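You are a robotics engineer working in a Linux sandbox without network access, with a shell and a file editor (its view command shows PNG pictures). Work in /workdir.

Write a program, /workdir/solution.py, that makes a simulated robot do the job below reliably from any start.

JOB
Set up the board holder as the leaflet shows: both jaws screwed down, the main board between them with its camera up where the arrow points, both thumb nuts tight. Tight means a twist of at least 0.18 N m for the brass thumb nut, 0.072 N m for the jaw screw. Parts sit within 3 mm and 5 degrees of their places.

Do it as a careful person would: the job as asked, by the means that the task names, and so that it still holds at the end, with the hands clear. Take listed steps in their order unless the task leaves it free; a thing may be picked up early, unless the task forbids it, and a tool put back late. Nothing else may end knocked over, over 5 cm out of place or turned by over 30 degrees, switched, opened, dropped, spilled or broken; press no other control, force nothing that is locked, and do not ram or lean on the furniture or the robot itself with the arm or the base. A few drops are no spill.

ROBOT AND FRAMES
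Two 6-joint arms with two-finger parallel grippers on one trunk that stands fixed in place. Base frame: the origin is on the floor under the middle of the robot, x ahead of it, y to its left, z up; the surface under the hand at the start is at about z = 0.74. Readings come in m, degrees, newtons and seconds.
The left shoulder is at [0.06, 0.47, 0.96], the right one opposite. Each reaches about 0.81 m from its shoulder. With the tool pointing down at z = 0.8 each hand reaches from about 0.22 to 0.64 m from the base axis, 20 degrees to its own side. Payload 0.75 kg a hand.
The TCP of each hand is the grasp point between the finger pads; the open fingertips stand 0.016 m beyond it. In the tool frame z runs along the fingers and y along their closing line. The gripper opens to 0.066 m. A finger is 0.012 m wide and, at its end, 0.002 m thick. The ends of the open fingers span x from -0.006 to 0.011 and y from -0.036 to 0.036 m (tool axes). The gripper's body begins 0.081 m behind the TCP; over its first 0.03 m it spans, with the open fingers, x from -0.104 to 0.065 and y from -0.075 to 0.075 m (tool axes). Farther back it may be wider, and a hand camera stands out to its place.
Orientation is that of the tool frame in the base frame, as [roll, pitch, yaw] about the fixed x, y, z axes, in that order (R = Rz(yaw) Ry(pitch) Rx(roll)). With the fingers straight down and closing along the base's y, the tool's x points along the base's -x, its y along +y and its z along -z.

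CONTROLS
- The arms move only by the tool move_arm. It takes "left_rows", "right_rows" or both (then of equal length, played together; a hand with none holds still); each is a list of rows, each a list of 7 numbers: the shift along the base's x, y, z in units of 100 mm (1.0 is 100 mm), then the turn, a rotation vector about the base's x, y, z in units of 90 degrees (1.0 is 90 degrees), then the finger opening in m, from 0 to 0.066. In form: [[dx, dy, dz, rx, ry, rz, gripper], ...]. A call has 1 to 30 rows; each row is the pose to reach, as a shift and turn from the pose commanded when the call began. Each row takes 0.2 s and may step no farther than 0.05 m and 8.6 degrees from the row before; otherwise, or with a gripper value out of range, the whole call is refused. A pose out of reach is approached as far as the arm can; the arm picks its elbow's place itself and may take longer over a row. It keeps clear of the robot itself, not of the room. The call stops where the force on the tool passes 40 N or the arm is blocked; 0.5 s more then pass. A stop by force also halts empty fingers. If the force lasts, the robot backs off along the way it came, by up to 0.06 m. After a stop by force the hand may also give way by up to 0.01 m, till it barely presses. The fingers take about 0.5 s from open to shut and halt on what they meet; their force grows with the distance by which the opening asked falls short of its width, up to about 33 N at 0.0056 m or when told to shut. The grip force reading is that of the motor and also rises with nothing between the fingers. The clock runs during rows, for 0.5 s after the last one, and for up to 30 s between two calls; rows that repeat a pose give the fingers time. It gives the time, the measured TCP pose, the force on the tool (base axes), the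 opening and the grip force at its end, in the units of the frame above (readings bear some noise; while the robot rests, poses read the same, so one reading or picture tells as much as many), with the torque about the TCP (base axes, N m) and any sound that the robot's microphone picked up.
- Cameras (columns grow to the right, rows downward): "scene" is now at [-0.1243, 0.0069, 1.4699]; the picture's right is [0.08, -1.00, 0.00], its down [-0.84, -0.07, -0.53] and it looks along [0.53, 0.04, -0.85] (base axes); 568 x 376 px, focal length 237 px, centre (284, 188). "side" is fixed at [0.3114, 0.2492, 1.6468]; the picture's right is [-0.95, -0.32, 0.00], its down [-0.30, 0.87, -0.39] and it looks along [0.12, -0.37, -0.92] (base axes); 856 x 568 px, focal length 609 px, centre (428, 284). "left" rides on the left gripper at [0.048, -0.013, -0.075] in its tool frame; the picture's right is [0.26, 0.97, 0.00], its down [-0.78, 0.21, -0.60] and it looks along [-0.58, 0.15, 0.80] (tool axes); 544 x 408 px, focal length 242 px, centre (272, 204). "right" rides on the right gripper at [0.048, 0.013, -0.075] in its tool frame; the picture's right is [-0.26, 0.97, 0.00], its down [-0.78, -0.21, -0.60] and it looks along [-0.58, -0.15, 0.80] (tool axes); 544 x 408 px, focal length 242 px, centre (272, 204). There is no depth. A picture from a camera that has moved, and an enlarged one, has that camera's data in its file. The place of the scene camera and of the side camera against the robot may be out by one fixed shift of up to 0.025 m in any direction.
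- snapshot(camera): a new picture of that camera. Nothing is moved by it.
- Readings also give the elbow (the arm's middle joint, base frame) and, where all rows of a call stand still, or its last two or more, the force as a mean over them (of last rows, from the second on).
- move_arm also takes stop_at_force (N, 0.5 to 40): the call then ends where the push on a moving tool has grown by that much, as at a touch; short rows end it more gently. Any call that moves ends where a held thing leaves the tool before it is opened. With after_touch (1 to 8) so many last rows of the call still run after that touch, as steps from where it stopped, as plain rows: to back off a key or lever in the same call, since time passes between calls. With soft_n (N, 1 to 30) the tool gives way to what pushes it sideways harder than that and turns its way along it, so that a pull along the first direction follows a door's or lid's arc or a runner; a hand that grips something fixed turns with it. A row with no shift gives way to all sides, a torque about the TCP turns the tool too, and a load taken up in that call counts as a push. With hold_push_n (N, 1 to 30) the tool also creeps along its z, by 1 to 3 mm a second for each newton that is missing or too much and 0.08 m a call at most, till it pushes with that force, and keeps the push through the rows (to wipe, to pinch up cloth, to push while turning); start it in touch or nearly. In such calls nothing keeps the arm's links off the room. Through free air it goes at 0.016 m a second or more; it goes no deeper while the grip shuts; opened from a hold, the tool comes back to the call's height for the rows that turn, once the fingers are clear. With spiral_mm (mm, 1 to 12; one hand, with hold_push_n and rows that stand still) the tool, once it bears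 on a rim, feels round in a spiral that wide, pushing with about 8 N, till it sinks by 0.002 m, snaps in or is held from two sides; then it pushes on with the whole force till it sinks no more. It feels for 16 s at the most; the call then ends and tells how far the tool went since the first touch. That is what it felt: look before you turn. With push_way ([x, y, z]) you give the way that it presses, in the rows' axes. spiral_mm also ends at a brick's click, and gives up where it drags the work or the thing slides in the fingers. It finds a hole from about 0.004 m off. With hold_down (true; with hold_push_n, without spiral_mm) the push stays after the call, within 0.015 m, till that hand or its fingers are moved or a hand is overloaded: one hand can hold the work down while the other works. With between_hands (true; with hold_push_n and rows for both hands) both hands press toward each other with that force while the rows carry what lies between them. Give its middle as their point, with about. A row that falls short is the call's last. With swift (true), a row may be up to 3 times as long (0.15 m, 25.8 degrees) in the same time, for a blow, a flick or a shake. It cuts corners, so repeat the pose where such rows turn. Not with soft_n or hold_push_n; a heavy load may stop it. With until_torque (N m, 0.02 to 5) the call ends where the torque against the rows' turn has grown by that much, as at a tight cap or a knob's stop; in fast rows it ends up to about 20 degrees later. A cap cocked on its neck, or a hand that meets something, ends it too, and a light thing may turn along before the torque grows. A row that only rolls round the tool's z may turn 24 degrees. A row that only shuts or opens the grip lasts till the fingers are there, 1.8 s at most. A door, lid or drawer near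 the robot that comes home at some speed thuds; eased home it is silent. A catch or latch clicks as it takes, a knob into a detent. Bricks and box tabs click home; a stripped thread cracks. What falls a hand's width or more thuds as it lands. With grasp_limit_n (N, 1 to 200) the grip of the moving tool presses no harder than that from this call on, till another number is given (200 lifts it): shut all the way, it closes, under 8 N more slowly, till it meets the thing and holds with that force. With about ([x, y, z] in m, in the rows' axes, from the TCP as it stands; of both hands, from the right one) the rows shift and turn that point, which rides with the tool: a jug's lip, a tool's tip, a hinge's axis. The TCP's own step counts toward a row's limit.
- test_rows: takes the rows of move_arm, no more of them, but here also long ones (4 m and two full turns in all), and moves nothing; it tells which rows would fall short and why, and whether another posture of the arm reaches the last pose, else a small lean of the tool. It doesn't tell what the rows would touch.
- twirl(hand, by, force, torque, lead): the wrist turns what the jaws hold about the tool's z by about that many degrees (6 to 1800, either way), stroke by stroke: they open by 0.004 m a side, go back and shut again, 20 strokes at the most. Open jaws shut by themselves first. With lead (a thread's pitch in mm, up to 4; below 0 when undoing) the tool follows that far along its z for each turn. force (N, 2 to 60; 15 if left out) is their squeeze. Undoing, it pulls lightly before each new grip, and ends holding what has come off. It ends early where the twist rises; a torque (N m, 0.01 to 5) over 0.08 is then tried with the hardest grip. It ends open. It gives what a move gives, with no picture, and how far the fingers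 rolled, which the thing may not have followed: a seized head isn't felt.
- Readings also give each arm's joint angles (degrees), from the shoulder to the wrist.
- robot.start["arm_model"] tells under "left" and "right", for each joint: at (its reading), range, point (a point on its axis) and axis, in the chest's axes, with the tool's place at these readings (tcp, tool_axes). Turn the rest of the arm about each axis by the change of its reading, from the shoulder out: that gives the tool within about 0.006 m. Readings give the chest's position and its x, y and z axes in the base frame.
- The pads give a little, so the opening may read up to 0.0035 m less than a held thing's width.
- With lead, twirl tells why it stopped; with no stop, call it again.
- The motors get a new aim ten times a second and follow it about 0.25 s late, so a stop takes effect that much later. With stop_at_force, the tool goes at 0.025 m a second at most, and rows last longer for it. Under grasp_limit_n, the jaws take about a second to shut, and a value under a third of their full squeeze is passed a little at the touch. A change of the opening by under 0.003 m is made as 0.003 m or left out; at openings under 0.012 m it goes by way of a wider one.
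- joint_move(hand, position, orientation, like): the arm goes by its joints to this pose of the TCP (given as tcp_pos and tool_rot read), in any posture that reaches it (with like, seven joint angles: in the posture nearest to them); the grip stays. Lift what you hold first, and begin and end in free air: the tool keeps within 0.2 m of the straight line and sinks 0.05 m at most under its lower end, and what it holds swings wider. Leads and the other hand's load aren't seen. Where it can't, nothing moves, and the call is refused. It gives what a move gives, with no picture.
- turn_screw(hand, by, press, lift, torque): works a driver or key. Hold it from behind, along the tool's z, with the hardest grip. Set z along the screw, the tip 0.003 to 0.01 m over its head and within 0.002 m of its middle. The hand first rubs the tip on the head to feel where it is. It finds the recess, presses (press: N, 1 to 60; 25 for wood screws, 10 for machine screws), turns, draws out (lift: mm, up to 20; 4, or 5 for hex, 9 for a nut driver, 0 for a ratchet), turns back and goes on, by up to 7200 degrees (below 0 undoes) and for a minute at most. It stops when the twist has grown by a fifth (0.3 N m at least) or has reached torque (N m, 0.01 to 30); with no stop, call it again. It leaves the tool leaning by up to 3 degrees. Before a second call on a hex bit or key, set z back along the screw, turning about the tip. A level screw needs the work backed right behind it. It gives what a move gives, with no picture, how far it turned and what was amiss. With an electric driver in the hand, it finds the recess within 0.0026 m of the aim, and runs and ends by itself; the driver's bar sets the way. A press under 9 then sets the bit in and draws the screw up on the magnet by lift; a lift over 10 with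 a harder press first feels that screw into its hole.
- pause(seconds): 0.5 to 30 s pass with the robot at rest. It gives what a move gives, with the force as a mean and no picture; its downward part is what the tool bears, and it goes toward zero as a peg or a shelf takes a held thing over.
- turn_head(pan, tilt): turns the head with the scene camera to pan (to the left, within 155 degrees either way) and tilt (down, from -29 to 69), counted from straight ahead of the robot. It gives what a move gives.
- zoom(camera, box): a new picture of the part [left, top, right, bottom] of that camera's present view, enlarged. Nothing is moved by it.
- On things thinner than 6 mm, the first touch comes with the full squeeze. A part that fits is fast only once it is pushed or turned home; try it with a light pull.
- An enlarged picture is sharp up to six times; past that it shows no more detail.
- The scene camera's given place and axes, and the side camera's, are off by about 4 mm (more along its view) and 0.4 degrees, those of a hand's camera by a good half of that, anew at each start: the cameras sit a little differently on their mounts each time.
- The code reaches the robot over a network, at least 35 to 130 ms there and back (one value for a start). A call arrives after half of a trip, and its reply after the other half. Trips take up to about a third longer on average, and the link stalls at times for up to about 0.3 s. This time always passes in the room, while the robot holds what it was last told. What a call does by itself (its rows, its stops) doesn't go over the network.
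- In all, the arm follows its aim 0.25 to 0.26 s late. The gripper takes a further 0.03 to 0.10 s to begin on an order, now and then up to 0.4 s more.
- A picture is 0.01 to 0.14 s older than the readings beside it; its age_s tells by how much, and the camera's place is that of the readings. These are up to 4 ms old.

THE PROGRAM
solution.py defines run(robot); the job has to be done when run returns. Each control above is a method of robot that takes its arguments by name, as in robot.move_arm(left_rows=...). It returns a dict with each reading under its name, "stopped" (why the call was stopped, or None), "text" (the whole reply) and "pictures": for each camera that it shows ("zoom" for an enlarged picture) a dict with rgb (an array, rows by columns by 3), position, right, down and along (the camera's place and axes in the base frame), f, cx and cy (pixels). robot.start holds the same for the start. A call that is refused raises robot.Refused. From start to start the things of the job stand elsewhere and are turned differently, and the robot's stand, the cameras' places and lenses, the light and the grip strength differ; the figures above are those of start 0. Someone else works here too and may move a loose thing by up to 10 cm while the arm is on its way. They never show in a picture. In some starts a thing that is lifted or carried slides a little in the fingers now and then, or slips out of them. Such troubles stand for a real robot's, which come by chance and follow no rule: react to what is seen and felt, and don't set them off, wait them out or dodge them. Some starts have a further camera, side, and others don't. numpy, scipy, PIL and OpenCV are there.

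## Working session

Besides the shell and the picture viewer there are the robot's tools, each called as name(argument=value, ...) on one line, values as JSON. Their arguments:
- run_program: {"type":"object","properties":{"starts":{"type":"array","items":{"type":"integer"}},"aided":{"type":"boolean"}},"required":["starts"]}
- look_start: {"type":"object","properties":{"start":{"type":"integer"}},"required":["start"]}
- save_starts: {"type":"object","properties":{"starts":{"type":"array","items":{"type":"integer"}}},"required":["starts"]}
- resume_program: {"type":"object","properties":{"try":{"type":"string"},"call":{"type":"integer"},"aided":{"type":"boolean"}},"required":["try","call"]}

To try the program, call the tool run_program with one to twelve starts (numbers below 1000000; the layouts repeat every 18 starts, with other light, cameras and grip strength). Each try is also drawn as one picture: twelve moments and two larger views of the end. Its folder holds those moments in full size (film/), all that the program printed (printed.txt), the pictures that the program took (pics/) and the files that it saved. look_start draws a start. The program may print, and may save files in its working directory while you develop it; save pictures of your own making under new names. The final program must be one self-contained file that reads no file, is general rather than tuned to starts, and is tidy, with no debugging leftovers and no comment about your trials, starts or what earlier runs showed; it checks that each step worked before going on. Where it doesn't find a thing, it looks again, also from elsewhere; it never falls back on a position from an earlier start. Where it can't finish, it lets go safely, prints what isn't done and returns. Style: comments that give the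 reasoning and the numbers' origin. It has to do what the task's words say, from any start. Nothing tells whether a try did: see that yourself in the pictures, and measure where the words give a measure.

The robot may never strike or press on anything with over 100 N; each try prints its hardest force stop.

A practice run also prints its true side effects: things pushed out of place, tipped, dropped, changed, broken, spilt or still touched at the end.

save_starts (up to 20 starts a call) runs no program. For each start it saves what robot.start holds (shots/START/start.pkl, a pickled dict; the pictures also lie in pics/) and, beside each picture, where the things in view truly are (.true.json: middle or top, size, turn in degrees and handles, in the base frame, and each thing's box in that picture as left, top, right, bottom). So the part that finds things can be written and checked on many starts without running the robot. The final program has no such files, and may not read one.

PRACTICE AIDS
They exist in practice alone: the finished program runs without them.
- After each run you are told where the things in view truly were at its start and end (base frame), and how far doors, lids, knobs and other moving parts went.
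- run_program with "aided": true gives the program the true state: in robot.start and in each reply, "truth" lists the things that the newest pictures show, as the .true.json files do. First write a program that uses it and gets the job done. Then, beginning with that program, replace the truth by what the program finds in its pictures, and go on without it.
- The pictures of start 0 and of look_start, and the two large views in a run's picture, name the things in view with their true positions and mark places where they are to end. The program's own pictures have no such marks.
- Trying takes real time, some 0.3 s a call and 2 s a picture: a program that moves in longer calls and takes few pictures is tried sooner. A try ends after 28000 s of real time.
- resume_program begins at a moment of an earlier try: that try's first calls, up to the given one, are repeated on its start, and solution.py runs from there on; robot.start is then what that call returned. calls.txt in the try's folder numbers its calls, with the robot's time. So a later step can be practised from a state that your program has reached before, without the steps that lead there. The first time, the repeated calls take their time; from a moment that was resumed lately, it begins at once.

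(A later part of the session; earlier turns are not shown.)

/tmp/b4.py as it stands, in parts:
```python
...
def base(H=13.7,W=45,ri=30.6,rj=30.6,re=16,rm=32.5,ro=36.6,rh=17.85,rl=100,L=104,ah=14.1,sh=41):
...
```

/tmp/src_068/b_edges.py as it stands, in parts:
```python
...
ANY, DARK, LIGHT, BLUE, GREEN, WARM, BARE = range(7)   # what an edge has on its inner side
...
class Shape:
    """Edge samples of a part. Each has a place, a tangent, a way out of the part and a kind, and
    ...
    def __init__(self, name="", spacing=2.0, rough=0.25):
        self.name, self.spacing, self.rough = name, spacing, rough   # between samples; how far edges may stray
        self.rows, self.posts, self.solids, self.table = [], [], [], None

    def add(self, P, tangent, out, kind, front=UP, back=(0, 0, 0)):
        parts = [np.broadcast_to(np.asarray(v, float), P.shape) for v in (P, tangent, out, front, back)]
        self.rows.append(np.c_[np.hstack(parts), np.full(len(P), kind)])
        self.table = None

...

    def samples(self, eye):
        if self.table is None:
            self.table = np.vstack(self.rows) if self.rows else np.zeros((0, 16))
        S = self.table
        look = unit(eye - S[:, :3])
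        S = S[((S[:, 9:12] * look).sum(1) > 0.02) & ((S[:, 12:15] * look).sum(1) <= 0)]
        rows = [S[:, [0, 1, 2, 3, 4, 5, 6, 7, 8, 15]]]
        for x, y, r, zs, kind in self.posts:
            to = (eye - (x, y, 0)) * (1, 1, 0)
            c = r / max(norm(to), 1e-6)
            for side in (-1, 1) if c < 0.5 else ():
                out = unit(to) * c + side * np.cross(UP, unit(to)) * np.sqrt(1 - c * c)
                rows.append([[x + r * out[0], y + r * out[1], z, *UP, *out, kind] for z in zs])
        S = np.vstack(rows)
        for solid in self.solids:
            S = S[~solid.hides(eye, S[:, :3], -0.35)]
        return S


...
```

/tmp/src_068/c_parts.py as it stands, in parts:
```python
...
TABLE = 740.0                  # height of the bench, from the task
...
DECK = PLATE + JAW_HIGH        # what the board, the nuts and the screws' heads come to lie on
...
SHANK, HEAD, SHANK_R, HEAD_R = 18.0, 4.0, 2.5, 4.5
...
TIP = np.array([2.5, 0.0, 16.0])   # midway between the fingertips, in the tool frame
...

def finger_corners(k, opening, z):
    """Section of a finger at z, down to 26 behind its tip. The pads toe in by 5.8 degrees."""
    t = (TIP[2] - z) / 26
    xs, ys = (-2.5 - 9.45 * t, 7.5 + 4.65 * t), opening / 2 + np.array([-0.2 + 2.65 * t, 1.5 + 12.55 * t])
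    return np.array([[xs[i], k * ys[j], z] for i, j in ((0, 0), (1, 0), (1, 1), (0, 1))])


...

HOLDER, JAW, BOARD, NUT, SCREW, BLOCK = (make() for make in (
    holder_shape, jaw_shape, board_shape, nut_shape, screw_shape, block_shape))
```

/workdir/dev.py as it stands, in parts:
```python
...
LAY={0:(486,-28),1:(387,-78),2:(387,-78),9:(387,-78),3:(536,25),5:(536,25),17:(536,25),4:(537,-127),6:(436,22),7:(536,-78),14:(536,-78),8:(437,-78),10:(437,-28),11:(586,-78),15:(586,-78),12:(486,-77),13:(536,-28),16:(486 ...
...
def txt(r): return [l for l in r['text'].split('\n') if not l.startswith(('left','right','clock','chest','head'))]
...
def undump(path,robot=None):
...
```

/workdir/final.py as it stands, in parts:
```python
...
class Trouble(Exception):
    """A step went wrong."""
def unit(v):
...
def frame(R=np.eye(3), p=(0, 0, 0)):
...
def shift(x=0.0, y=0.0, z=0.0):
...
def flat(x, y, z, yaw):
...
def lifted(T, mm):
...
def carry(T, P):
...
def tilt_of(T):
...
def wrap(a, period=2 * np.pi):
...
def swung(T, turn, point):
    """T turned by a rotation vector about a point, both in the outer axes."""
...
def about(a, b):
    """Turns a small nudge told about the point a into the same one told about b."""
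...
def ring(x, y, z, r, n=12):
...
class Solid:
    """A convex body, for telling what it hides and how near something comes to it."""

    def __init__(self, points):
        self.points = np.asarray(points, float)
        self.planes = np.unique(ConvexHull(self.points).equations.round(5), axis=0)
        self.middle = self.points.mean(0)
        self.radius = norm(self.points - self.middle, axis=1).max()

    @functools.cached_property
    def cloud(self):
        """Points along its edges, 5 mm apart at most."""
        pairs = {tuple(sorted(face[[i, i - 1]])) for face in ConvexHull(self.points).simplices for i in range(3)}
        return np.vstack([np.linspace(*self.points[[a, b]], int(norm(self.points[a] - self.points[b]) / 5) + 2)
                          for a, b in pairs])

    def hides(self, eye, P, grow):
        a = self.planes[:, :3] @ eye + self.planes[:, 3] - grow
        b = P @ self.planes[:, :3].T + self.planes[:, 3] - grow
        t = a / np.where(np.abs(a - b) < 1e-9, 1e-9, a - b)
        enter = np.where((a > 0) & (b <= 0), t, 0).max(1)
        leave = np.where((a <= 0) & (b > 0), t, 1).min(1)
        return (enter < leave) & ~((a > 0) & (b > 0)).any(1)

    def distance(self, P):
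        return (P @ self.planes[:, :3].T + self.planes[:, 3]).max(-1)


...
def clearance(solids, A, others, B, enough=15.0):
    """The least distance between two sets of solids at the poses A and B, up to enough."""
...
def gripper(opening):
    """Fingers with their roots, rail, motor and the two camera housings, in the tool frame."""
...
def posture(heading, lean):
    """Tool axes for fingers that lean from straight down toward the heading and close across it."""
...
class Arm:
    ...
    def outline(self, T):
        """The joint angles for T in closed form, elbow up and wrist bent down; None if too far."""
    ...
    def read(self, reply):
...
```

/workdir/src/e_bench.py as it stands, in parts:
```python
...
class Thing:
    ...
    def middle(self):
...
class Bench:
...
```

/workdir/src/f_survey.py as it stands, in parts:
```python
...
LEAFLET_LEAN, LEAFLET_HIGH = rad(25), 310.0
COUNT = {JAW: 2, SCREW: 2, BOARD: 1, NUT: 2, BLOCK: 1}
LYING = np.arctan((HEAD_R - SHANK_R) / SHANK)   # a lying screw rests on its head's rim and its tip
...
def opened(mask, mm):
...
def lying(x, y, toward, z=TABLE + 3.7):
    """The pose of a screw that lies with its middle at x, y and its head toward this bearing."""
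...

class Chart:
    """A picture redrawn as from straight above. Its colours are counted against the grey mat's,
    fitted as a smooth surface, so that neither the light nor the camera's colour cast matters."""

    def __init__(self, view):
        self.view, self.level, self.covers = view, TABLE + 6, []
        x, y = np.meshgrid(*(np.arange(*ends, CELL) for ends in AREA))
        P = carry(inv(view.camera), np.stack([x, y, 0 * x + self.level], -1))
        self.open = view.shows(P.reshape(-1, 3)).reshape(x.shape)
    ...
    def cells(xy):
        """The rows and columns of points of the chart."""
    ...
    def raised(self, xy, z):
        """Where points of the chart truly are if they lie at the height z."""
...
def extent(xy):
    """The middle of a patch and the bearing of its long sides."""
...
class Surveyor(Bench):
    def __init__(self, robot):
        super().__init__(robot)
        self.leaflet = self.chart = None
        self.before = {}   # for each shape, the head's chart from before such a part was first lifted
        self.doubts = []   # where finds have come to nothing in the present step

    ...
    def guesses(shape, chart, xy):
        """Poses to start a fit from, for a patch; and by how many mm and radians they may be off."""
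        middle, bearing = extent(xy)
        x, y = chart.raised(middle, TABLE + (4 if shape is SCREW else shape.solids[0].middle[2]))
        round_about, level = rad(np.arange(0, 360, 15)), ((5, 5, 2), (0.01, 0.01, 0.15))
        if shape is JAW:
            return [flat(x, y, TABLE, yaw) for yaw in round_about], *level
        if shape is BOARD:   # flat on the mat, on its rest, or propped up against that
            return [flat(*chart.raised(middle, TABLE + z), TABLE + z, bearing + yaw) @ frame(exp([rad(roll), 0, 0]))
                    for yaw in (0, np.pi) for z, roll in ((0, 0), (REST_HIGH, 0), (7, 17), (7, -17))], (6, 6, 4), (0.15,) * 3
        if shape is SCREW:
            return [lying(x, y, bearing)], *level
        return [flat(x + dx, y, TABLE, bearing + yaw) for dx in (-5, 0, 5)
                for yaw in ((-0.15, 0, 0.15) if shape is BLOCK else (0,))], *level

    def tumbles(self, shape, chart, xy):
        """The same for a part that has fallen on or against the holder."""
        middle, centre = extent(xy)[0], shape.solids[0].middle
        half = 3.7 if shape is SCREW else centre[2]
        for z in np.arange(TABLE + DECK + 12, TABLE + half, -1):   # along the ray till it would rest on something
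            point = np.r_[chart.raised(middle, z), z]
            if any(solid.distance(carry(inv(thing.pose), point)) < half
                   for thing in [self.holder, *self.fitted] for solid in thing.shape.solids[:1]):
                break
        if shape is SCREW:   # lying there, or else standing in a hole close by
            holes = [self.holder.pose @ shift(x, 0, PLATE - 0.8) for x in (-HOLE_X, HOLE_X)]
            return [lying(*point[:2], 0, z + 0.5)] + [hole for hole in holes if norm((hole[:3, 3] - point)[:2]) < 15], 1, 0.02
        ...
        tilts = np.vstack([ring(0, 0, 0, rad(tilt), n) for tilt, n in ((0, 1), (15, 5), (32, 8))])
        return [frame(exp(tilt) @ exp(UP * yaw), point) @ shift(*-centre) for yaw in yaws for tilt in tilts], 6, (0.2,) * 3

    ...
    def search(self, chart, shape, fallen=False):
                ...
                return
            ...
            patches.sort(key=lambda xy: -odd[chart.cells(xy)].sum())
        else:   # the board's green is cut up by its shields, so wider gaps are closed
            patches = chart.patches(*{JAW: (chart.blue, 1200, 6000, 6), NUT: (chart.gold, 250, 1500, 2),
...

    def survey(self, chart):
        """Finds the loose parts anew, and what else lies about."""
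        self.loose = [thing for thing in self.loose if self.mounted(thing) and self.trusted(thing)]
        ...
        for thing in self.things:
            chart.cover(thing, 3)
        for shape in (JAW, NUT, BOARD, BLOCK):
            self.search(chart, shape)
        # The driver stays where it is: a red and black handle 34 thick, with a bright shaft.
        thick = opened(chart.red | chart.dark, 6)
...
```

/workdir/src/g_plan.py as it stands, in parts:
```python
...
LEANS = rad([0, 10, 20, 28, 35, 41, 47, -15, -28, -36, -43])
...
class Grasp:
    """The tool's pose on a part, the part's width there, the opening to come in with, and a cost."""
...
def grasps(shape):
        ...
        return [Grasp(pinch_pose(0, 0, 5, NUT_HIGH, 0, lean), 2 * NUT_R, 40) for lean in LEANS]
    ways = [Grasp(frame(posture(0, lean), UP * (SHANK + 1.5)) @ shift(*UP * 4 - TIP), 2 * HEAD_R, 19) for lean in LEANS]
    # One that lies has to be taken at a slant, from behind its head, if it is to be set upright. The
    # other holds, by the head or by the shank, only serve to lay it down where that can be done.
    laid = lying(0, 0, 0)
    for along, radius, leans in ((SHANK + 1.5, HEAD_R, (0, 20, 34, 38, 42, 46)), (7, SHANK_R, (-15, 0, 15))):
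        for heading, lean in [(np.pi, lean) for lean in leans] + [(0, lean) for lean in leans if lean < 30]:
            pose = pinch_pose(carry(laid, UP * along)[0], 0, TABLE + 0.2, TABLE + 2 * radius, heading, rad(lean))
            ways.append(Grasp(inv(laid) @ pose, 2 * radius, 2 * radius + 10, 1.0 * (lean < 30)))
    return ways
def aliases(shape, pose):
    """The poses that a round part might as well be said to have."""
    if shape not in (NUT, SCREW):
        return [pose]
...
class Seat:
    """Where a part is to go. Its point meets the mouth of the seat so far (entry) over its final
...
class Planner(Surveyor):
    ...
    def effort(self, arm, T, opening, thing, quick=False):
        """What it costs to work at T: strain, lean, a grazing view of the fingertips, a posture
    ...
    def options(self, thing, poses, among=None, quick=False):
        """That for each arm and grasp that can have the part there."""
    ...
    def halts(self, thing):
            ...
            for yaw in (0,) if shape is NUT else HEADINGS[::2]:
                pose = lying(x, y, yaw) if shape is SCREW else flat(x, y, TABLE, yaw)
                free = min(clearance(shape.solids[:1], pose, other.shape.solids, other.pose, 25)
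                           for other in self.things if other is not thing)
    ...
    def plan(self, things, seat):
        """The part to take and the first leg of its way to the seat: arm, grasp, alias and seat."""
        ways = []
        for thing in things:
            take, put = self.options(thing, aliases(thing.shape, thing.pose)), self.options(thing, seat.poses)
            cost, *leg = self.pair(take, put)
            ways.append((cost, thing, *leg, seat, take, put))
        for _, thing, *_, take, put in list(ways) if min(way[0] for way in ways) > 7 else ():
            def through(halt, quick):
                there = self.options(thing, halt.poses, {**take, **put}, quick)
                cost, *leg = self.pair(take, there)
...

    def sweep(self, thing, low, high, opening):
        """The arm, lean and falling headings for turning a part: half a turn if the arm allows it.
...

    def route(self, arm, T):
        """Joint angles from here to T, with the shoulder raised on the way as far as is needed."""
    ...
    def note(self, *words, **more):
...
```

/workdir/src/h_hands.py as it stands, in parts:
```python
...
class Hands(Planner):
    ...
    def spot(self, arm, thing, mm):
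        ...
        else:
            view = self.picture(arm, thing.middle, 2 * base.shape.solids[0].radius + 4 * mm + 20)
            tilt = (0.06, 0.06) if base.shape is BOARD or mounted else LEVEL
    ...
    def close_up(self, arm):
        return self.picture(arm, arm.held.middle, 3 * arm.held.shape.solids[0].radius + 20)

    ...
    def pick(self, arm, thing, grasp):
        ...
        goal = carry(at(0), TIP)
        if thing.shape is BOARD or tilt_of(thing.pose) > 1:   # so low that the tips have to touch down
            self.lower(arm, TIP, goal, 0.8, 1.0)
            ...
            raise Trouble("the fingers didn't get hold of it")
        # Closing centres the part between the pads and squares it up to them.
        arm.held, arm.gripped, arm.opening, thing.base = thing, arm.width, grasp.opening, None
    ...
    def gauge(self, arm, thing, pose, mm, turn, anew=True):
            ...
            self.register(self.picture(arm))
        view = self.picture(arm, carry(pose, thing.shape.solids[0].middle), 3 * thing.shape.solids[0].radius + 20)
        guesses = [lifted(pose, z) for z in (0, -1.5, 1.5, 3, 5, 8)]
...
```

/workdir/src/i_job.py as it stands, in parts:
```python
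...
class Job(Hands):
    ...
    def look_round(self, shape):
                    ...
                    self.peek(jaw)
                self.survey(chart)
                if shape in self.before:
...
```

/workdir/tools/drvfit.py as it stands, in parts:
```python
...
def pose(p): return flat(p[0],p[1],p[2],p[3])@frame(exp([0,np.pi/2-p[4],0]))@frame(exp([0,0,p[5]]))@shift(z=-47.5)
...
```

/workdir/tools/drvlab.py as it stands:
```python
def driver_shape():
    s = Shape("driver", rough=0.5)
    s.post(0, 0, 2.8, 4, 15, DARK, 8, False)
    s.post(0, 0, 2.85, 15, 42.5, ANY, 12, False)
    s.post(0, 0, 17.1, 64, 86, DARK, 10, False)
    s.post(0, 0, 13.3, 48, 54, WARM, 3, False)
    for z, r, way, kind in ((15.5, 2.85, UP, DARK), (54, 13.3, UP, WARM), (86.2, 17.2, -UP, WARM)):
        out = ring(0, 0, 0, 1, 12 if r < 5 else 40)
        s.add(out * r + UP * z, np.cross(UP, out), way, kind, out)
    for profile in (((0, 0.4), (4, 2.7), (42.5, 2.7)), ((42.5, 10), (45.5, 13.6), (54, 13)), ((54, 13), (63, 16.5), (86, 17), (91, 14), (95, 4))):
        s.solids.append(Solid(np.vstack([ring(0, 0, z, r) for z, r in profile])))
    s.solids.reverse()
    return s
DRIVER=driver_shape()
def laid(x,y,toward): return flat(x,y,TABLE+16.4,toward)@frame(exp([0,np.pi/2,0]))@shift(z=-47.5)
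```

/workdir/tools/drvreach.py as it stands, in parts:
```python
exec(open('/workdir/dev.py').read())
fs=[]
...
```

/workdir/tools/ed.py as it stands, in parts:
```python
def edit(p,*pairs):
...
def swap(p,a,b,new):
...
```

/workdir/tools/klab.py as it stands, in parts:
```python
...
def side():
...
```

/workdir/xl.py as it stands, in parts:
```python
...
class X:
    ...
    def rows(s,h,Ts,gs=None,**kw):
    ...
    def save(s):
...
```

View /tmp/a.png

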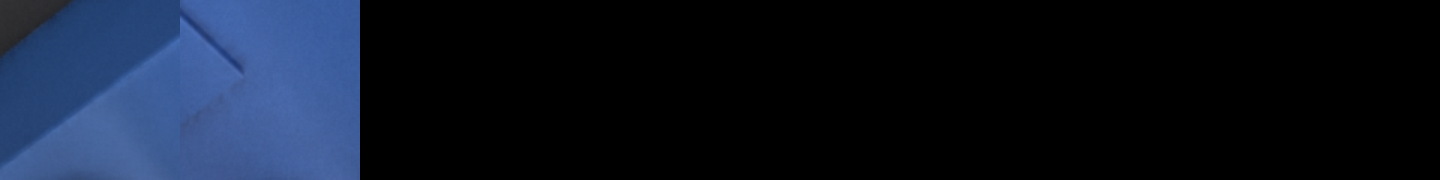

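```bash
cd /workdir && python - <<'E'
import glob,re
from PIL import Image
import numpy as np
ims=[]
for r in ['064_start37','064_start47','064_start50','064_start53','067_start38','067_start42','067_start65','067_start68','068_start39','068_start44','068_start83','070_start18','070_start23','070_start40','070_start86','062_start29']:
    L=open('runs/%s/log.txt'%r).read().split('\n');got=[];
    for i,l in enumerate(L):
        if ' cross ' in l and ' cross ' not in ' '.join(L[i+1:i+25]): got.append(int(L[i-1].split('#')[1]))
    for c in got[:2]:
        im=Image.open('runs/%s/d%03d.jpg'%(r,c));a=np.array(im).astype(int);ys,xs=np.nonzero((a[...,1]-a[...,0]>60)&(a[...,1]-a[...,2]>60))
        x,y=int(np.median(xs)),int(np.median(ys));ims.append(im.crop((x-70,y-70,x+70,y+70)).resize((180,180),Image.BICUBIC))
M=Image.new('RGB',(180*8,180*((len(ims)+7)//8)))
for k,im in enumerate(ims): M.paste(im,(k%8*180,k//8*180))
M.save('/tmp/a.png');print(len(ims))
E
ls runs/070_start18/pics | wc -l; du -sh runs; df -h . | tail -1
```

```text
26
488
7.1G	runs
/dev/vda        252G  8.6G   73G  11% /
```

View /tmp/a.png

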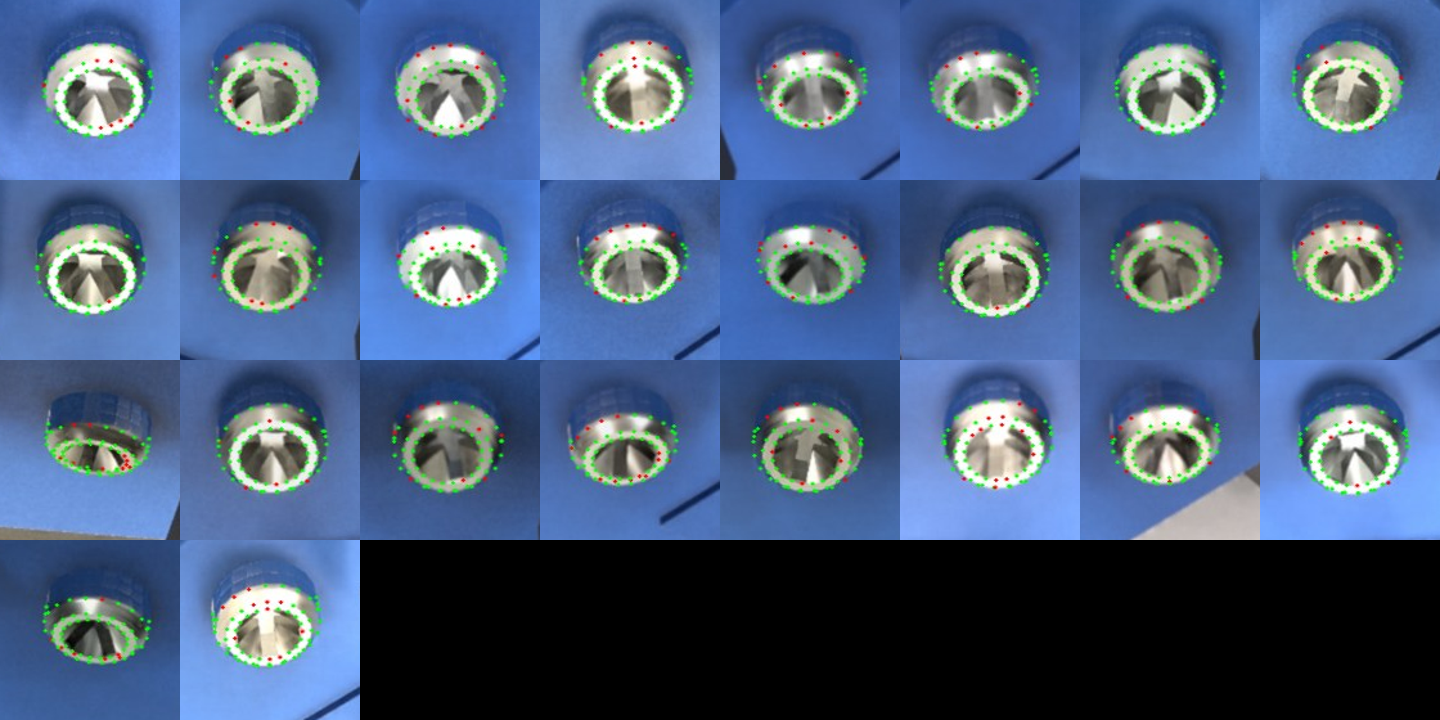

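```bash
cd /workdir && cat > solution.py <<'E'
exec(open('/workdir/dev.py').read())
def run(robot):
    b=Bench(robot);arm=b.arms[0]
    def test(T):
        S=frame(arm.commanded,arm.told[:3,3]);rows=[[*(gap(P,S)/np.repeat([100,np.pi/2],3)),.054] for P in (lifted(T,100),T)]
        r=robot.test_rows(left_rows=np.array(rows).tolist());return ' '.join(txt(r))
    first=True
    for (x,y,yaw) in ((243,171,-58),(217,159,-83),(227,180,-79)):
        for name,h,l in (('neg',yaw+180,-43),('neg',yaw+180,-33),('down',yaw+180,0),('pos',yaw,30),('pos',yaw,45),('back',yaw+180,30)):
            p=np.array([x,y,757])-exp(UP*rad(yaw))[:,0]*17.5;R=posture(rad(h),rad(l));T=frame(R,p-R@(TIP-12*UP))
            t=test(T);xs,_,z=carry(T,np.vstack([s.points for s in gripper(54)])).T;q=arm.outline(T)
            print(x,name,l,round((xs-180+np.maximum(z-805,0)/2).min()),deg(q).round() if q is not None else None,t[:230] if first else t[:130]);first=False
E
ls runs/06[4-9]*/ck*mount.pkl runs/070*/ck*mount.pkl | wc -l
```

```text
96
```

run_program(starts=[2])

```text
start 2: the program ran to its end; ended at 1 s after 18 calls; force stops 0; side effects: none; picture: runs/097_start2/film.png
truly, at the start (base frame, m): blue holder jaw middle [0.437, 0.116, 0.748], turned -167.0 degrees; blue holder jaw middle [0.426, -0.259, 0.748], turned -33.0 degrees; green main board middle [0.287, 0.013, 0.742], turned -123.0 degrees; jaw screw middle [0.32, 0.155, 0.755], turned -90.0 degrees; jaw screw middle [0.32, 0.119, 0.755], turned -90.0 degrees; brass thumb nut middle [0.303, -0.218, 0.746], turned -80.0 degrees; brass thumb nut middle [0.272, -0.362, 0.746], turned -66.0 degrees; stubby screwdriver middle [0.217, 0.159, 0.756], turned -83.0 degrees
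truly, at the end (base frame, m): blue holder jaw middle [0.437, 0.116, 0.748], turned -167.0 degrees; blue holder jaw middle [0.426, -0.259, 0.748], turned -33.0 degrees; green main board middle [0.287, 0.013, 0.742], turned -123.0 degrees; jaw screw middle [0.32, 0.155, 0.755], turned -90.0 degrees; jaw screw middle [0.32, 0.119, 0.755], turned -90.0 degrees; brass thumb nut middle [0.303, -0.218, 0.746], turned -80.0 degrees; brass thumb nut middle [0.272, -0.362, 0.746], turned -66.0 degrees; stubby screwdriver middle [0.217, 0.159, 0.756], turned -83.0 degrees
243 neg -43 -55 [  59.   26.  153. -179.   41.   -0.] 
243 neg -33 -50 [  59.   20.  148. -179.   22.   -0.] 
243 down 0 -10 [  59.   23.  125.   -0.   32. -179.] 
243 pos 30 -36 [  59.   19.  146. -178.   15.  179.] 
243 pos 45 -52 [  59.   26.  153. -179.   44.  180.] 
243 back 30 6 [  58.   38.  100.    0.   72. -180.] 
217 neg -43 -48 [ 48.  26. 150. 142.  40.   4.] 
217 neg -33 -47 [ 52.  21. 146. 134.  23.  17.] 
217 down 0 -29 [ 62.  22. 125.  -0.  32. 159.] 
217 pos 30 -43 [  54.   20.  144.  126.   17. -153.] 
217 pos 45 -48 [  48.   26.  150.  143.   42. -177.] 
217 back 30 -29 [ 67.  38. 101.  -8.  70. 169.] 
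227 neg -43 -44 [ 44.  26. 153. 145.  42.   1.] 
227 neg -33 -41 [ 49.  20. 149. 138.  24.  13.] 
227 down 0 -21 [ 59.  21. 128.  -0.  31. 160.] 
227 pos 30 -37 [  50.   19.  147.  131.   19. -158.] 
227 pos 45 -43 [  44.   26.  153.  145.   44. -179.] 
227 back 30 -16 [ 64.  36. 105.  -8.  68. 170.]
```

```bash
cd /workdir && cat > solution.py <<'E'
exec(open('/workdir/dev.py').read())
def run(robot):
    b=Bench(robot);arm=b.arms[0]
    def test(T):
        S=frame(arm.commanded,arm.told[:3,3]);rows=[[*(gap(P,S)/np.repeat([100,np.pi/2],3)),.054] for P in (lifted(T,100),T)]
        return robot.test_rows(left_rows=np.array(rows).tolist())['text']
    for (x,y,yaw) in ((243,171,-58),(217,159,-83),(227,180,-79)):
        for name,h,l in (('down',yaw,0),('down',yaw,-15),('down',yaw,-30),('down',yaw,-43)):
            p=np.array([x,y,757])-exp(UP*rad(yaw))[:,0]*17.5;R=posture(rad(h),rad(l));T=frame(R,p-R@(TIP-12*UP))
            t=test(T);xs,_,z=carry(T,np.vstack([s.points for s in gripper(54)])).T;q=arm.outline(T)
            print(x,name,l,round((xs-180+np.maximum(z-805,0)/2).min()),deg(q).round() if q is not None else None,t[:200])
    for y in (0,80,160,240):
        for z in (757,):
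            o=[]
            for x in (240,220,200,180,160):
                t=test(frame(posture(rad(-90),0),(x,y,z)));o.append('%d:%s'%(x,'short' if 'short' in t else 'ok'))
            print(y,z,o)
E
```

```text
(no output)
```

run_program(starts=[2])

```text
start 2: the program ran to its end; ended at 1 s after 32 calls; force stops 0; side effects: none; picture: runs/098_start2/film.png
truly, at the start (base frame, m): blue holder jaw middle [0.437, 0.116, 0.748], turned -167.0 degrees; blue holder jaw middle [0.426, -0.259, 0.748], turned -33.0 degrees; green main board middle [0.287, 0.013, 0.742], turned -123.0 degrees; jaw screw middle [0.32, 0.155, 0.755], turned -90.0 degrees; jaw screw middle [0.32, 0.119, 0.755], turned -90.0 degrees; brass thumb nut middle [0.303, -0.218, 0.746], turned -80.0 degrees; brass thumb nut middle [0.272, -0.362, 0.746], turned -66.0 degrees; stubby screwdriver middle [0.217, 0.159, 0.756], turned -83.0 degrees
truly, at the end (base frame, m): blue holder jaw middle [0.437, 0.116, 0.748], turned -167.0 degrees; blue holder jaw middle [0.426, -0.259, 0.748], turned -33.0 degrees; green main board middle [0.287, 0.013, 0.742], turned -123.0 degrees; jaw screw middle [0.32, 0.155, 0.755], turned -90.0 degrees; jaw screw middle [0.32, 0.119, 0.755], turned -90.0 degrees; brass thumb nut middle [0.303, -0.218, 0.746], turned -80.0 degrees; brass thumb nut middle [0.272, -0.362, 0.746], turned -66.0 degrees; stubby screwdriver middle [0.217, 0.159, 0.756], turned -83.0 degrees
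fall short: row 2 (row 2: the arm would meet the robot's body; short by 0.033 m and 0.0 degrees; no clear posture reaches the last pose from here; it does with the tool turned by [-8.0
243 down -15 3 [ 58.  30. 111.   0.  53.   0.] every row is in reach
243 down -30 9 [58. 39. 99.  0. 72.  0.] every row is in reach
243 down -43 14 [58. 48. 87.  0. 88.  0.] every row is in reach
217 down 0 -28 [ 62.  23. 124.  -0.  33. -21.] left hand would fall short: row 2 (row 2: the arm would meet the robot's body; short by 0.078 m and 0.0 degrees; no clear posture reaches the last pose from here)
217 down -15 -25 [ 65.  30. 113.  -6.  52. -14.] left hand would fall short: row 2 (row 2: the arm would meet the robot's body; short by 0.078 m and 0.0 degrees; no clear posture reaches the last pose from here)
217 down -30 -30 [ 67.  38. 100.  -8.  70. -11.] left hand would fall short: row 2 (row 2: the arm would meet the robot's body; short by 0.076 m and 0.0 degrees; no clear posture reaches the last pose from here)
217 down -43 -31 [ 68.  47.  90. -10.  86. -10.] left hand would fall short: row 2 (row 2: the arm would meet the robot's body; short by 0.077 m and 0.0 degrees; no clear posture reaches the last pose from here)
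227 down 0 -20 [ 59.  21. 127.  -0.  31. -20.] left hand would fall short: row 2 (row 2: the arm would meet the robot's body; short by 0.059 m and 0.0 degrees; no clear posture reaches the last pose from here; it does with the tool turned by [-6.0
227 down -15 -15 [ 62.  28. 116.  -6.  50. -13.] left hand would fall short: row 2 (row 2: the arm would meet the robot's body; short by 0.055 m and 0.0 degrees; no clear posture reaches the last pose from here; it does with the tool turned by [-3.0
227 down -30 -16 [ 64.  37. 104.  -8.  69. -10.] left hand would fall short: row 2 (row 2: the arm would meet the robot's body; short by 0.053 m and 0.0 degrees; no clear posture reaches the last pose from here; it does with the tool turned by [-2.0
227 down -43 -16 [65. 45. 93. -9. 84. -9.] left hand would fall short: row 2 (row 2: the arm would meet the robot's body; short by 0.059 m and 0.0 degrees; no clear posture reaches the last pose from here; it does with the tool turned by [-2.0
0 757 ['240:ok', '220:short', '200:short', '180:short', '160:short']
80 757 ['240:ok', '220:short', '200:short', '180:short', '160:short']
160 757 ['240:ok', '220:short', '200:short', '180:short', '160:short']
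240 757 ['240:ok', '220:short', '200:short', '180:short', '160:short']
```

```bash
cd /workdir && echo "exec(open('/workdir/hook.py').read())" > solution.py && cat > tools/drvreach.py <<'E'
exec(open('/workdir/dev.py').read())
job,name,args,_=undump('runs/070_start18/ck931_mount.pkl')
def hold(L,zc,deep): return frame(posture(0,rad(L)),UP*zc)@shift(*UP*deep-TIP)
job.loose=[];job.clutter=[job.leaflet];poses={t:t.pose.copy() for t in job.things}
probe=Thing(NUT,None)
for xy in sorted(set(LAY.values())):
    for t in poses: t.pose=shift(xy[0]-486,xy[1]+28)@poses[t]
    for s in job.fitted[2:]:
        out=[];p=np.r_[s.pose[:2,3],768]
        for arm in job.arms:
            if norm((p-arm.shoulder)[:2])>min(norm((p-a.shoulder)[:2]) for a in job.arms)+90: continue
            for L in (40,50):
              o=[]
              for tilt in (-8,-4,0,4,8):
                b=deg(np.arctan2(*(s.pose[:3,3]-arm.shoulder)[1::-1]));ax=unit(np.cross(p-arm.shoulder,UP))
                hs=np.round(b/5)*5+np.arange(-150,151,5);Ts=[swung(flat(*p,rad(h))@hold(L,62,12),ax*rad(tilt),p) for h in hs]
                c=np.array([job.effort(arm,T,36,probe,True) for T in Ts]);ok=np.r_[0,c<60,0].astype(int)
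                runs=list(zip(hs[np.diff(ok)[:-1]>0],hs[np.diff(ok)[1:]<0]))
                o.append('%3d'%max([b-a for a,b in runs],default=0))
              out.append('%s%d: %s'%(arm.side[0],L,' '.join(o)))
        print('%4d %4d'%tuple(p[:2]),' | '.join(out))
E
python tools/drvreach.py
```

```text
 382 -164 r40: 120 125 125 125 125 | r50: 105 115 115 120 115
 381   11 l40: 160 170  80  80  85 | l50:  65  65  75  80  75 | r40: 150  75  70  75  75 | r50:  60  60  65  70  70
 431  -64 r40: 175  80  80  90  90 | r50:  70  70  75  85  85
 430  111 l40: 195  95  95 100 110 | l50:  80  85  90  90  95
 432 -164 r40: 110 110 115 125 125 | r50:  95 100 100 105 110
 431   11 l40: 130 140  70  65  75 | l50:  60  60  60  65  70 | r40: 125 135  65  60  65 | r50:  55  55  55  60  65
 432 -114 r40:  95  95 100 110 120 | r50:  85  85  95  95 100
 431   61 l40: 165 175  80  80  90 | l50:  65  70  75  80  80
 481 -163 r40:  95  90  95 105 115 | r50:  80  85  90  90  95
 480   12 l40:  95 115 130  60  60 | l50: 115  50  50  55  60 | r40:  90 110 125  55  50 | r50:  50  45  45  50  55
 481 -114 r40: 180  80  80  85  95 | r50:  70  70  80  80  80
 480   61 l40: 135 145  70  70  70 | l50:  60  60  65  70  70
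 481  -13 l40:  75  95 115  55  55 | l50:  95  45  45  50  50 | r40: 115 125  60  55  60 | r50:  50  50  50  55  60
 480  162 l40: 190  90  90 100 110 | l50:  80  80  85  90  95
 531 -164 r40: 165  80  75  80  85 | r50:  65  65  75  80  80
 530   11 l40:  55  75  95 110  50 | l50:  85  95  40  40  45 | r40:  50  75  90  50  40 | r50:  80  40  35  40  40
 531 -114 r40: 145 155  65  70  70 | r50:  55  55  60  65  65
 530   61 l40:  95 110 130  55  55 | l50: 110  45  45  50  55 | r40:   0   0  45  70  35 | r50:  35  60  30  25  25
 531  -61 l40:   0   0   5  45  75 | l50:   0  35  55  25  25 | r40: 110 125  60  60  60 | r50:  50  50  50  55  60
 530  114 l40: 125 140  70  70  70 | l50:  55  55  60  65  70
 532 -213 r40: 190  85  90  95 105 | r50:  75  75  85  85  90
 531  -37 l40:   0   5  50  75  90 | l50:  40  60  35  30  30 | r40:  95 110 125  50  55 | r50:  45  45  45  50  50
 581 -164 r40: 130 140  65  65  70 | r50:  55  55  60  65  65
 580   11 l40:   0   0  50  70  90 | l50:  40  60  75  30  30 | r40:   0   0  45  70  35 | r50:  35  60  25  25  25
```

```bash
cd /workdir && cat tools/ed.py && cp -r src /tmp/src_ctx10 && cp -r src tools/src_ctx10 && python - <<'E'
exec(open('tools/ed.py').read())
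import re
def sub(f,a,b):
    s=open('src/'+f).read();assert s.count(a)==1,(f,a,s.count(a));open('src/'+f,'w').write(s.replace(a,b))
sub('b_edges.py',"self.rows, self.posts, self.solids, self.table = [], [], [], None","self.rows, self.posts, self.skins, self.solids, self.table = [], [], [], [], None")
sub('b_edges.py','''    def samples(self, eye):
''','''    def skin(self, P, kinds):
        """A smooth body, as rings of points from its foot up, with a kind for each ring."""
        out = unit(np.cross(np.roll(P, -1, 1) - np.roll(P, 1, 1), np.gradient(P, axis=0)))
        self.skins.append((P, out, np.repeat(kinds[:, None], P.shape[1], 1)))
        return out

    def samples(self, eye):
''')
sub('b_edges.py','''        S = np.vstack(rows)
        for solid''','''        for P, out, kinds in self.skins:   # the outline is the border of what faces the eye
            look = unit(eye - P)
            faces = np.pad((out * look).sum(-1) > 0, ((1, 1), (0, 0)), "edge")
            at = faces[1:-1] & ~(faces[2:] & faces[:-2] & np.roll(faces, 1, 1)[1:-1] & np.roll(faces, -1, 1)[1:-1])
            rows.append(np.c_[P[at], np.cross(out, look)[at], out[at], kinds[at]])
        S = np.vstack(rows)
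        for solid''')
sub('c_parts.py','''def finger_corners(''','''def driver_shape():
    """The stubby driver, standing on its tip: a steel shaft with a black point, and a black handle
    with a red collar and cap. The handle's section is a rounded square, a little narrower along x."""
    s, circle = Shape("driver", rough=0.4), ring(0, 0, 0, 1, 48)
    square = circle / norm(circle, 2.6, 1, True) * (0.96, 1, 0)
    shaft = [0, 1.5, 4, 44], [0.9, 1.8, 2.7, 2.7]
    handle = ([44, 45, 47, 49, 52, 56, 60, 64, 68, 74, 85, 88, 91, 93.5, 95],
              [9, 13.3, 14, 13.8, 13.1, 13.5, 15, 16.3, 16.8, 17.2, 17.3, 16.6, 14.5, 10, 2.5])
    for section, profile, joints, kinds in ((square, handle, (54.3, 87), (WARM, DARK, WARM)),
                                            (circle[::2], shaft, (15.3,), (DARK, ANY))):
        zs = np.sort(np.r_[joints, np.arange(profile[0][0], profile[0][-1] + 0.1, 1.5)])
        P = np.interp(zs, *profile)[:, None, None] * section + zs[:, None, None] * UP
        out = s.skin(P, np.array(kinds)[np.searchsorted(joints, zs)])
        for k, way in zip(np.searchsorted(zs, joints), (UP, -UP)):   # where one colour meets the next
            s.add(P[k], np.cross(UP, out[k]), way, kinds[0], out[k])
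    for section, profile, rings in ((square[::4], handle, (56, 66, 86, 93.5)), (square[::6], handle, (45, 56)),
                                    (circle[::8], shaft, (1.5, 44))):
        s.solids.append(Solid(np.vstack([np.interp(z, *profile) * section + UP * z for z in rings])))
    return s


def finger_corners(''')
sub('c_parts.py','''HOLDER, JAW, BOARD, NUT, SCREW, BLOCK = (make() for make in (
    holder_shape, jaw_shape, board_shape, nut_shape, screw_shape, block_shape))''','''HOLDER, JAW, BOARD, NUT, SCREW, BLOCK, DRIVER = (make() for make in (
    holder_shape, jaw_shape, board_shape, nut_shape, screw_shape, block_shape, driver_shape))''')
sub('f_survey.py',"COUNT = {JAW: 2, SCREW: 2, BOARD: 1, NUT: 2, BLOCK: 1}","COUNT = {JAW: 2, SCREW: 2, BOARD: 1, NUT: 2, BLOCK: 1, DRIVER: 1}")
sub('f_survey.py','''class Chart:''','''def laid(x, y, toward):
    """The same for the driver and the middle of its handle. It rests with its tip 6.5 degrees down."""
    return flat(x, y, TABLE + 16.8, toward) @ frame(exp([0, rad(83.5), 0])) @ shift(*-DRIVER.solids[0].middle)


class Chart:''')
sub('f_survey.py','''        middle, bearing = extent(xy)
        x, y = chart.raised(middle, TABLE + (4 if shape is SCREW else shape.solids[0].middle[2]))
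''','''        middle, bearing = extent(xy)
        x, y = chart.raised(middle, TABLE + {SCREW: 4, DRIVER: 17}.get(shape, shape.solids[0].middle[2]))
''')
sub('f_survey.py','''        if shape is BOARD:   # flat on''','''        if shape is DRIVER:
            return [laid(x, y, yaw) for yaw in round_about], (6, 6, 2), level[1]
        if shape is BOARD:   # flat on''')
sub('f_survey.py',"half = 3.7 if shape is SCREW else centre[2]","half = {SCREW: 3.7, DRIVER: 17}.get(shape, centre[2])")
sub('f_survey.py','''        return [frame(exp(tilt) @ exp(UP * yaw), point) @ shift(*-centre) for yaw in yaws for tilt in tilts], 6, (0.2,) * 3''',
'''        rest = laid(0, 0, 0)[:3, :3] if shape is DRIVER else np.eye(3)
        return [frame(exp(tilt) @ exp(UP * yaw) @ rest, point) @ shift(*-centre) for yaw in yaws for tilt in tilts], 6, (0.2,) * 3''')
sub('f_survey.py','''        else:   # the board's green''','''        elif shape is DRIVER:   # what isn't red or black about it is thinner than its handle
            patches = [xy for xy in chart.patches(opened(chart.red | chart.dark, 6), 900, 6000, 4, upon[1:])
                       if chart.red[chart.cells(xy)].any()]
        else:   # the board's green''')
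sub('f_survey.py','''    def survey(self, chart):
        """Finds the loose parts anew, and what else lies about."""''','''    def survey(self, chart, wanted):
        """Finds the loose parts anew, and what else lies about."""''')
sub('f_survey.py',"for shape in (JAW, NUT, BOARD, BLOCK):","for shape in (JAW, NUT, BOARD, BLOCK) + (DRIVER,) * (wanted is DRIVER):")
sub('f_survey.py',"# The driver stays where it is: a red and black handle 34 thick, with a bright shaft.","# Unless it is wanted, the driver is only in the way: a handle 34 thick with a bright shaft.")
sub('i_job.py',"self.survey(chart)","self.survey(chart, shape)")
E
grep -n "survey(" tools/*.py | head; for r in runs/06[0-9]* runs/070*; do s=${r##*start}; n=$(grep -n "== mount board" $r/log.txt 2>/dev/null| head -1 | sed 's/.*:c\([0-9]*\) .*/\1/'); [ -n "$n" ] && [ -f $r/ck${n}_mount.pkl ] && echo -n "L$((s%18)):${r#runs/}:$n "; done
```

```text
def edit(p,*pairs):
    p='/workdir/src/'+p;s=open(p).read()
    for a,b in pairs:
        assert s.count(a)==1,(p,a,s.count(a))
        s=s.replace(a,b)
    open(p,'w').write(s)
def swap(p,a,b,new):
    p='/workdir/src/'+p;s=open(p).read();i=s.index(a);j=s.index(b,i) if b else len(s)
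    open(p,'w').write(s[:i]+new+s[j:])
L11:060_start11:248 L14:060_start14:198 L16:060_start16:199 L4:060_start4:148 L14:062_start32:981 L16:062_start34:994 L17:062_start35:876 L1:064_start37:856 L17:064_start53:1023 L2:067_start38:742 L6:067_start42:762 L3:068_start39:904 L8:068_start44:898 L11:068_start83:1276 L0:070_start18:931 L5:070_start23:979 L4:070_start40:1112 L14:070_start86:1203 
```

```bash
cd /workdir && python - <<'E'
exec(open('tools/ed.py').read())
edit('b_edges.py',('''    def add(self, P, tangent''','''    @functools.cached_property
    def radius(self):
        return self.solids[0].radius

    def add(self, P, tangent'''))
edit('c_parts.py',('''        s.solids.append(Solid(np.vstack([np.interp(z, *profile) * section + UP * z for z in rings])))
''','''        s.solids.append(Solid(np.vstack([np.interp(z, *profile) * section + UP * z for z in rings])))
    s.radius = 55.0   # so that close-ups take in the shaft
'''))
edit('g_plan.py',
('''    ways = [Grasp(frame(posture(0, lean), UP * (SHANK + 1.5))''','''    if shape is DRIVER:
        # The first hold is the one to work with: 40 degrees off its axis is the least that keeps the gripper
        # off the mat, and the camera still sees the tip. The rest only carry it; rolled, they clear the trunk.
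        ways = [Grasp(frame(posture(0, rad(40)), UP * 65) @ shift(*UP * 12 - TIP), 34.5, 50)]
        for lean, roll in [(lean, 0) for lean in (-20, 0, 20, 38)] + [(lean, roll) for lean in (0, 25) for roll in (-30, -20, 20, 30)]:
            for heading in (0, np.pi):
                pose = frame(exp([rad(roll), 0, 0]) @ posture(heading, rad(lean)), (-3, 0, TABLE + 16.5))
                ways.append(Grasp(inv(laid(0, 0, 0)) @ pose @ shift(*UP * (10 - abs(roll) / 5) - TIP), 35, 45, abs(roll) / 15))
        return ways
    ways = [Grasp(frame(posture(0, lean), UP * (SHANK + 1.5))'''),
('''    laid = lying(0, 0, 0)
''','''    down = lying(0, 0, 0)
'''),('carry(laid, UP * along)','carry(down, UP * along)'),('Grasp(inv(laid) @ pose, 2 * radius','Grasp(inv(down) @ pose, 2 * radius'),
("if shape not in (NUT, SCREW):","if shape not in (NUT, SCREW, DRIVER):"),
('''                pose = lying(x, y, yaw) if shape is SCREW else flat(x, y, TABLE, yaw)
                free = min(clearance(shape.solids[:1], pose,''','''                pose = {SCREW: lying, DRIVER: laid}[shape](x, y, yaw) if shape in (SCREW, DRIVER) else flat(x, y, TABLE, yaw)
                free = min(clearance(shape.solids[:3 if shape is DRIVER else 1], pose,'''),
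('''        ways = []
        for thing in things:
            take, put = self.options(thing, aliases(thing.shape, thing.pose)), self.options(thing, seat.poses)
''','''        ways = []
        for thing in things:
            work = grasps(thing.shape)[0]   # only the driver is ever in hand already, and then in this hold
            take = ({(arm, work): (0.0, 0) for arm in self.arms if arm.held}
                    or self.options(thing, aliases(thing.shape, thing.pose)))
            put = ({(arm, work): self.stance(arm, thing, inv(work.pose), seat) for arm in self.arms}
                   if thing.shape is DRIVER and seat.guide else self.options(thing, seat.poses))
'''))
swap('g_plan.py','    def sweep(self','    def route(self','''    def arcs(self, arm, thing, pose, opening, step, lengths):
        """The cost, length and first and last heading of each clockwise arc, so many steps long, through
        which the arm can take the hand; pose gives the hand's pose for a heading."""
        headings = rad(np.arange(360, 0, -step))
        poses = [pose(heading) for heading in headings]
        costs = np.array([self.effort(arm, T, opening, thing) for T in poses] * 2)
        rolls = np.array([arm.outline(T)[5] if cost < np.inf else 0 for T, cost in zip(poses, costs)] * 2)
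        for first, heading in enumerate(headings):
            for length in lengths:
                run = slice(first, first + length + 1)
                if costs[run].max() < np.inf and np.abs(np.diff(rolls[run])).max() < 1:
                    yield (costs[run].mean() + costs[run].max()) / 2, length, heading, heading - rad(length * step)

    def sweep(self, thing, low, high, opening):
        """The arm, lean and falling headings for turning a part: half a turn if the arm allows it.
        A leaning hand has to swing round the part, which makes for shorter strokes."""
        ways = [(cost + 30 / length, arm, lean, *ends) for arm in self.arms for lean in LEANS
                for cost, length, *ends in self.arcs(arm, thing, functools.partial(
                    pinch_pose, *thing.pose[:2, 3], low, high, lean=lean), opening, 10, range(3, 19))]
        if not ways:
            raise Trouble("no hand can turn it")
        best = min(ways, key=lambda way: way[0])
        self.note("sweep", best[0], best[1].side, deg(best[2:]))
        return best[1:]

    def stance(self, arm, driver, hold, seat):
        """The cost of working the driver in this hold, its pose at heading 0, and the first and last
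        heading. Its blades fit once in a quarter turn, so a stroke has to be that long or longer. To
        that end it may tilt a little toward the shoulder, for reach, or away, to keep the wrist bent."""
        tip, ways = seat.pose[:3, 3], [(np.inf, None, 0.0, 0.0)]
        for tilt in (0, -4, 4, -7, 7, 10):
            axis = frame(exp(unit(np.cross(tip - arm.shoulder, UP)) * rad(tilt)), tip)
            ways += [(cost + (tilt / 4) ** 2 + (24 - length) ** 3 / 20, axis, *ends) for cost, length, *ends in self.arcs(
                arm, driver, lambda heading: axis @ flat(0, 0, 0, heading) @ inv(hold), 36, 5, range(16, 25))]
        return min(ways, key=lambda way: way[0])

''')
edit('e_bench.py',)
edit('h_hands.py',("2 * base.shape.solids[0].radius + 4 * mm + 20","2 * base.shape.radius + 4 * mm + 20"),
("3 * arm.held.shape.solids[0].radius + 20","3 * arm.held.shape.radius + 20"),("3 * thing.shape.solids[0].radius + 20","3 * thing.shape.radius + 20"),
("if thing.shape is BOARD or tilt_of(thing.pose) > 1:","if thing.shape is BOARD or thing.shape is SCREW and tilt_of(thing.pose) > 1:"),
('''        # Closing centres the part''','''        self.origins.setdefault(thing.shape, thing.pose)
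        # Closing centres the part'''))
edit('f_survey.py',('''        self.doubts = []   # where''','''        self.origins = {}   # and where that part lay
        self.doubts = []   # where'''))
edit('i_job.py',('''        if shape is BOARD:
            return Seat(BOARD''','''        if shape is DRIVER and end:
            screw = max(self.fitted[2:4], key=lambda screw: end * (inv(H) @ screw.pose)[0, 3])
            return Seat(DRIVER, shift(*screw.pose[:2, 3], TABLE + DECK + HEAD), screw)
        if shape is DRIVER:
            return Seat(DRIVER, self.origins[DRIVER])
        if shape is BOARD:
            return Seat(BOARD'''))
E
cat > tools/drvplan.py <<'E'
exec(open('/workdir/dev.py').read())
DRV={0:(328,217,-102),1:(243,171,-58),2:(217,159,-83),3:(359,159,-71),4:(339,63,-82),5:(368,276,-113),6:(305,262,-90),7:(438,225,-121),8:(308,86,-65),9:(227,180,-79),10:(300,132,-91),11:(438,161,-67),12:(318,113,-69),13:(415,107,-68),14:(374,51,-69),15:(437,108,-98),16:(309,194,-61),17:(342,172,-72)}
CK={0:'070_start18/ck931',1:'064_start37/ck856',2:'067_start38/ck742',3:'068_start39/ck904',4:'070_start40/ck1112',5:'070_start23/ck979',6:'067_start42/ck762',8:'068_start44/ck898',11:'068_start83/ck1276',14:'070_start86/ck1203',16:'062_start34/ck994',17:'064_start53/ck1023'}
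for L in map(int,sys.argv[1:]):
    job,*_=undump('runs/%s_mount.pkl'%CK[L]);x,y,yaw=DRV[L];job.origins={};t0=time.time()
    c=np.array([x-5,y])-exp(UP*rad(yaw))[:2,0]*28;d=Thing(DRIVER,laid(*c,rad(yaw+180)));job.origins[DRIVER]=d.pose
    job.clutter=[t for t in job.clutter if norm(t.middle[:2]-(x,y))>45];job.loose=[t for t in job.loose if t.shape is not SCREW]+[d]
    log=[];job.note=lambda *w,**k:log.append(w[1]);out=[]
    for end in (-1,1,0):
        seat=job.seat(DRIVER,end)
        for n in range(5):
            try: _,arm,g,al,to=job.plan([d],seat)
            except Trouble as e: out.append(str(e));break
            k=grasps(DRIVER).index(g)
            if to is seat and end:
                c,ax,a,b=job.stance(arm,d,inv(g.pose),seat);arm.held=d;out.append('%s DRIVE[%.0f] t%d %d..%d'%(arm.side[0],log[-1],round(deg(tilt_of(ax))),deg(wrap(a)),deg(wrap(b))));break
            arm.held=None;d.pose=to.pose;out.append('%s g%d[%.0f]>(%d,%d,%d)'%(arm.side[0],k,log[-1],*d.middle[:2],deg(np.arctan2(-d.pose[1,2],-d.pose[0,2]))))
            if to is seat: break
    print(L,'%ds'%(time.time()-t0),' | '.join(out),flush=True)
E
(python tools/drvplan.py 0 1 2 3 4 5 > /tmp/p1.txt 2>&1 &  python tools/drvplan.py 6 8 11 14 16 17 > /tmp/p2.txt 2>&1; wait); cat /tmp/p1.txt /tmp/p2.txt
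```

```text
0 13s l DRIVE[10] t4 9..-109 | l g0[24]>(280,-120,-90) | r DRIVE[12] t7 104..-14 | r g0[10]>(260,-20,-180) | l g3[0]>(328,244,-102)
1 16s l g14[15]>(340,240,150) | l DRIVE[10] t4 0..-119 | l g0[19]>(400,120,29) | r DRIVE[9] t0 4..-115 | r g0[13]>(400,120,29) | l g14[2]>(223,194,-58)
Traceback (most recent call last):
  File "/workdir/tools/drvplan.py", line 12, in <module>
    try: _,arm,g,al,to=job.plan([d],seat)
                       ~~~~~~~~^^^^^^^^^^
  File "/workdir/src/g_plan.py", line 224, in plan
    self.doubts += [thing.middle for thing in things] * 2
    ^^^^^^^^^^^
AttributeError: 'Job' object has no attribute 'doubts'
6 7s l DRIVE[13] t4 -69..-180 | l DRIVE[3] t0 0..-114 | l g0[7]>(300,290,-90)
8 13s l g4[14]>(290,180,90) | r DRIVE[11] t4 109..-9 | r DRIVE[3] t0 175..65 | r g0[11]>(290,180,90) | l g4[0]>(291,111,-65)
11 12s l DRIVE[23] t7 4..-90 | l g0[21]>(370,60,0) | r DRIVE[10] t4 95..-24 | r g0[10]>(370,60,0) | l g3[0]>(422,186,-66)
14 18s l g4[14]>(330,120,90) | l DRIVE[11] t0 9..-100 | l g0[22]>(400,10,0) | r DRIVE[12] t7 95..-24 | r g0[10]>(390,60,0) | l g4[0]>(358,77,-69)
16 10s l g4[18]>(330,170,60) | l DRIVE[15] t4 90..-9 | l DRIVE[3] t0 9..-105 | l g0[10]>(330,170,60) | l g4[0]>(290,218,-61)
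17 11s l g3[13]>(340,170,150) | l DRIVE[10] t4 15..-105 | l g0[21]>(350,120,29) | r DRIVE[10] t4 99..-14 | r g0[10]>(350,120,29) | l g4[0]>(328,198,-72)
```

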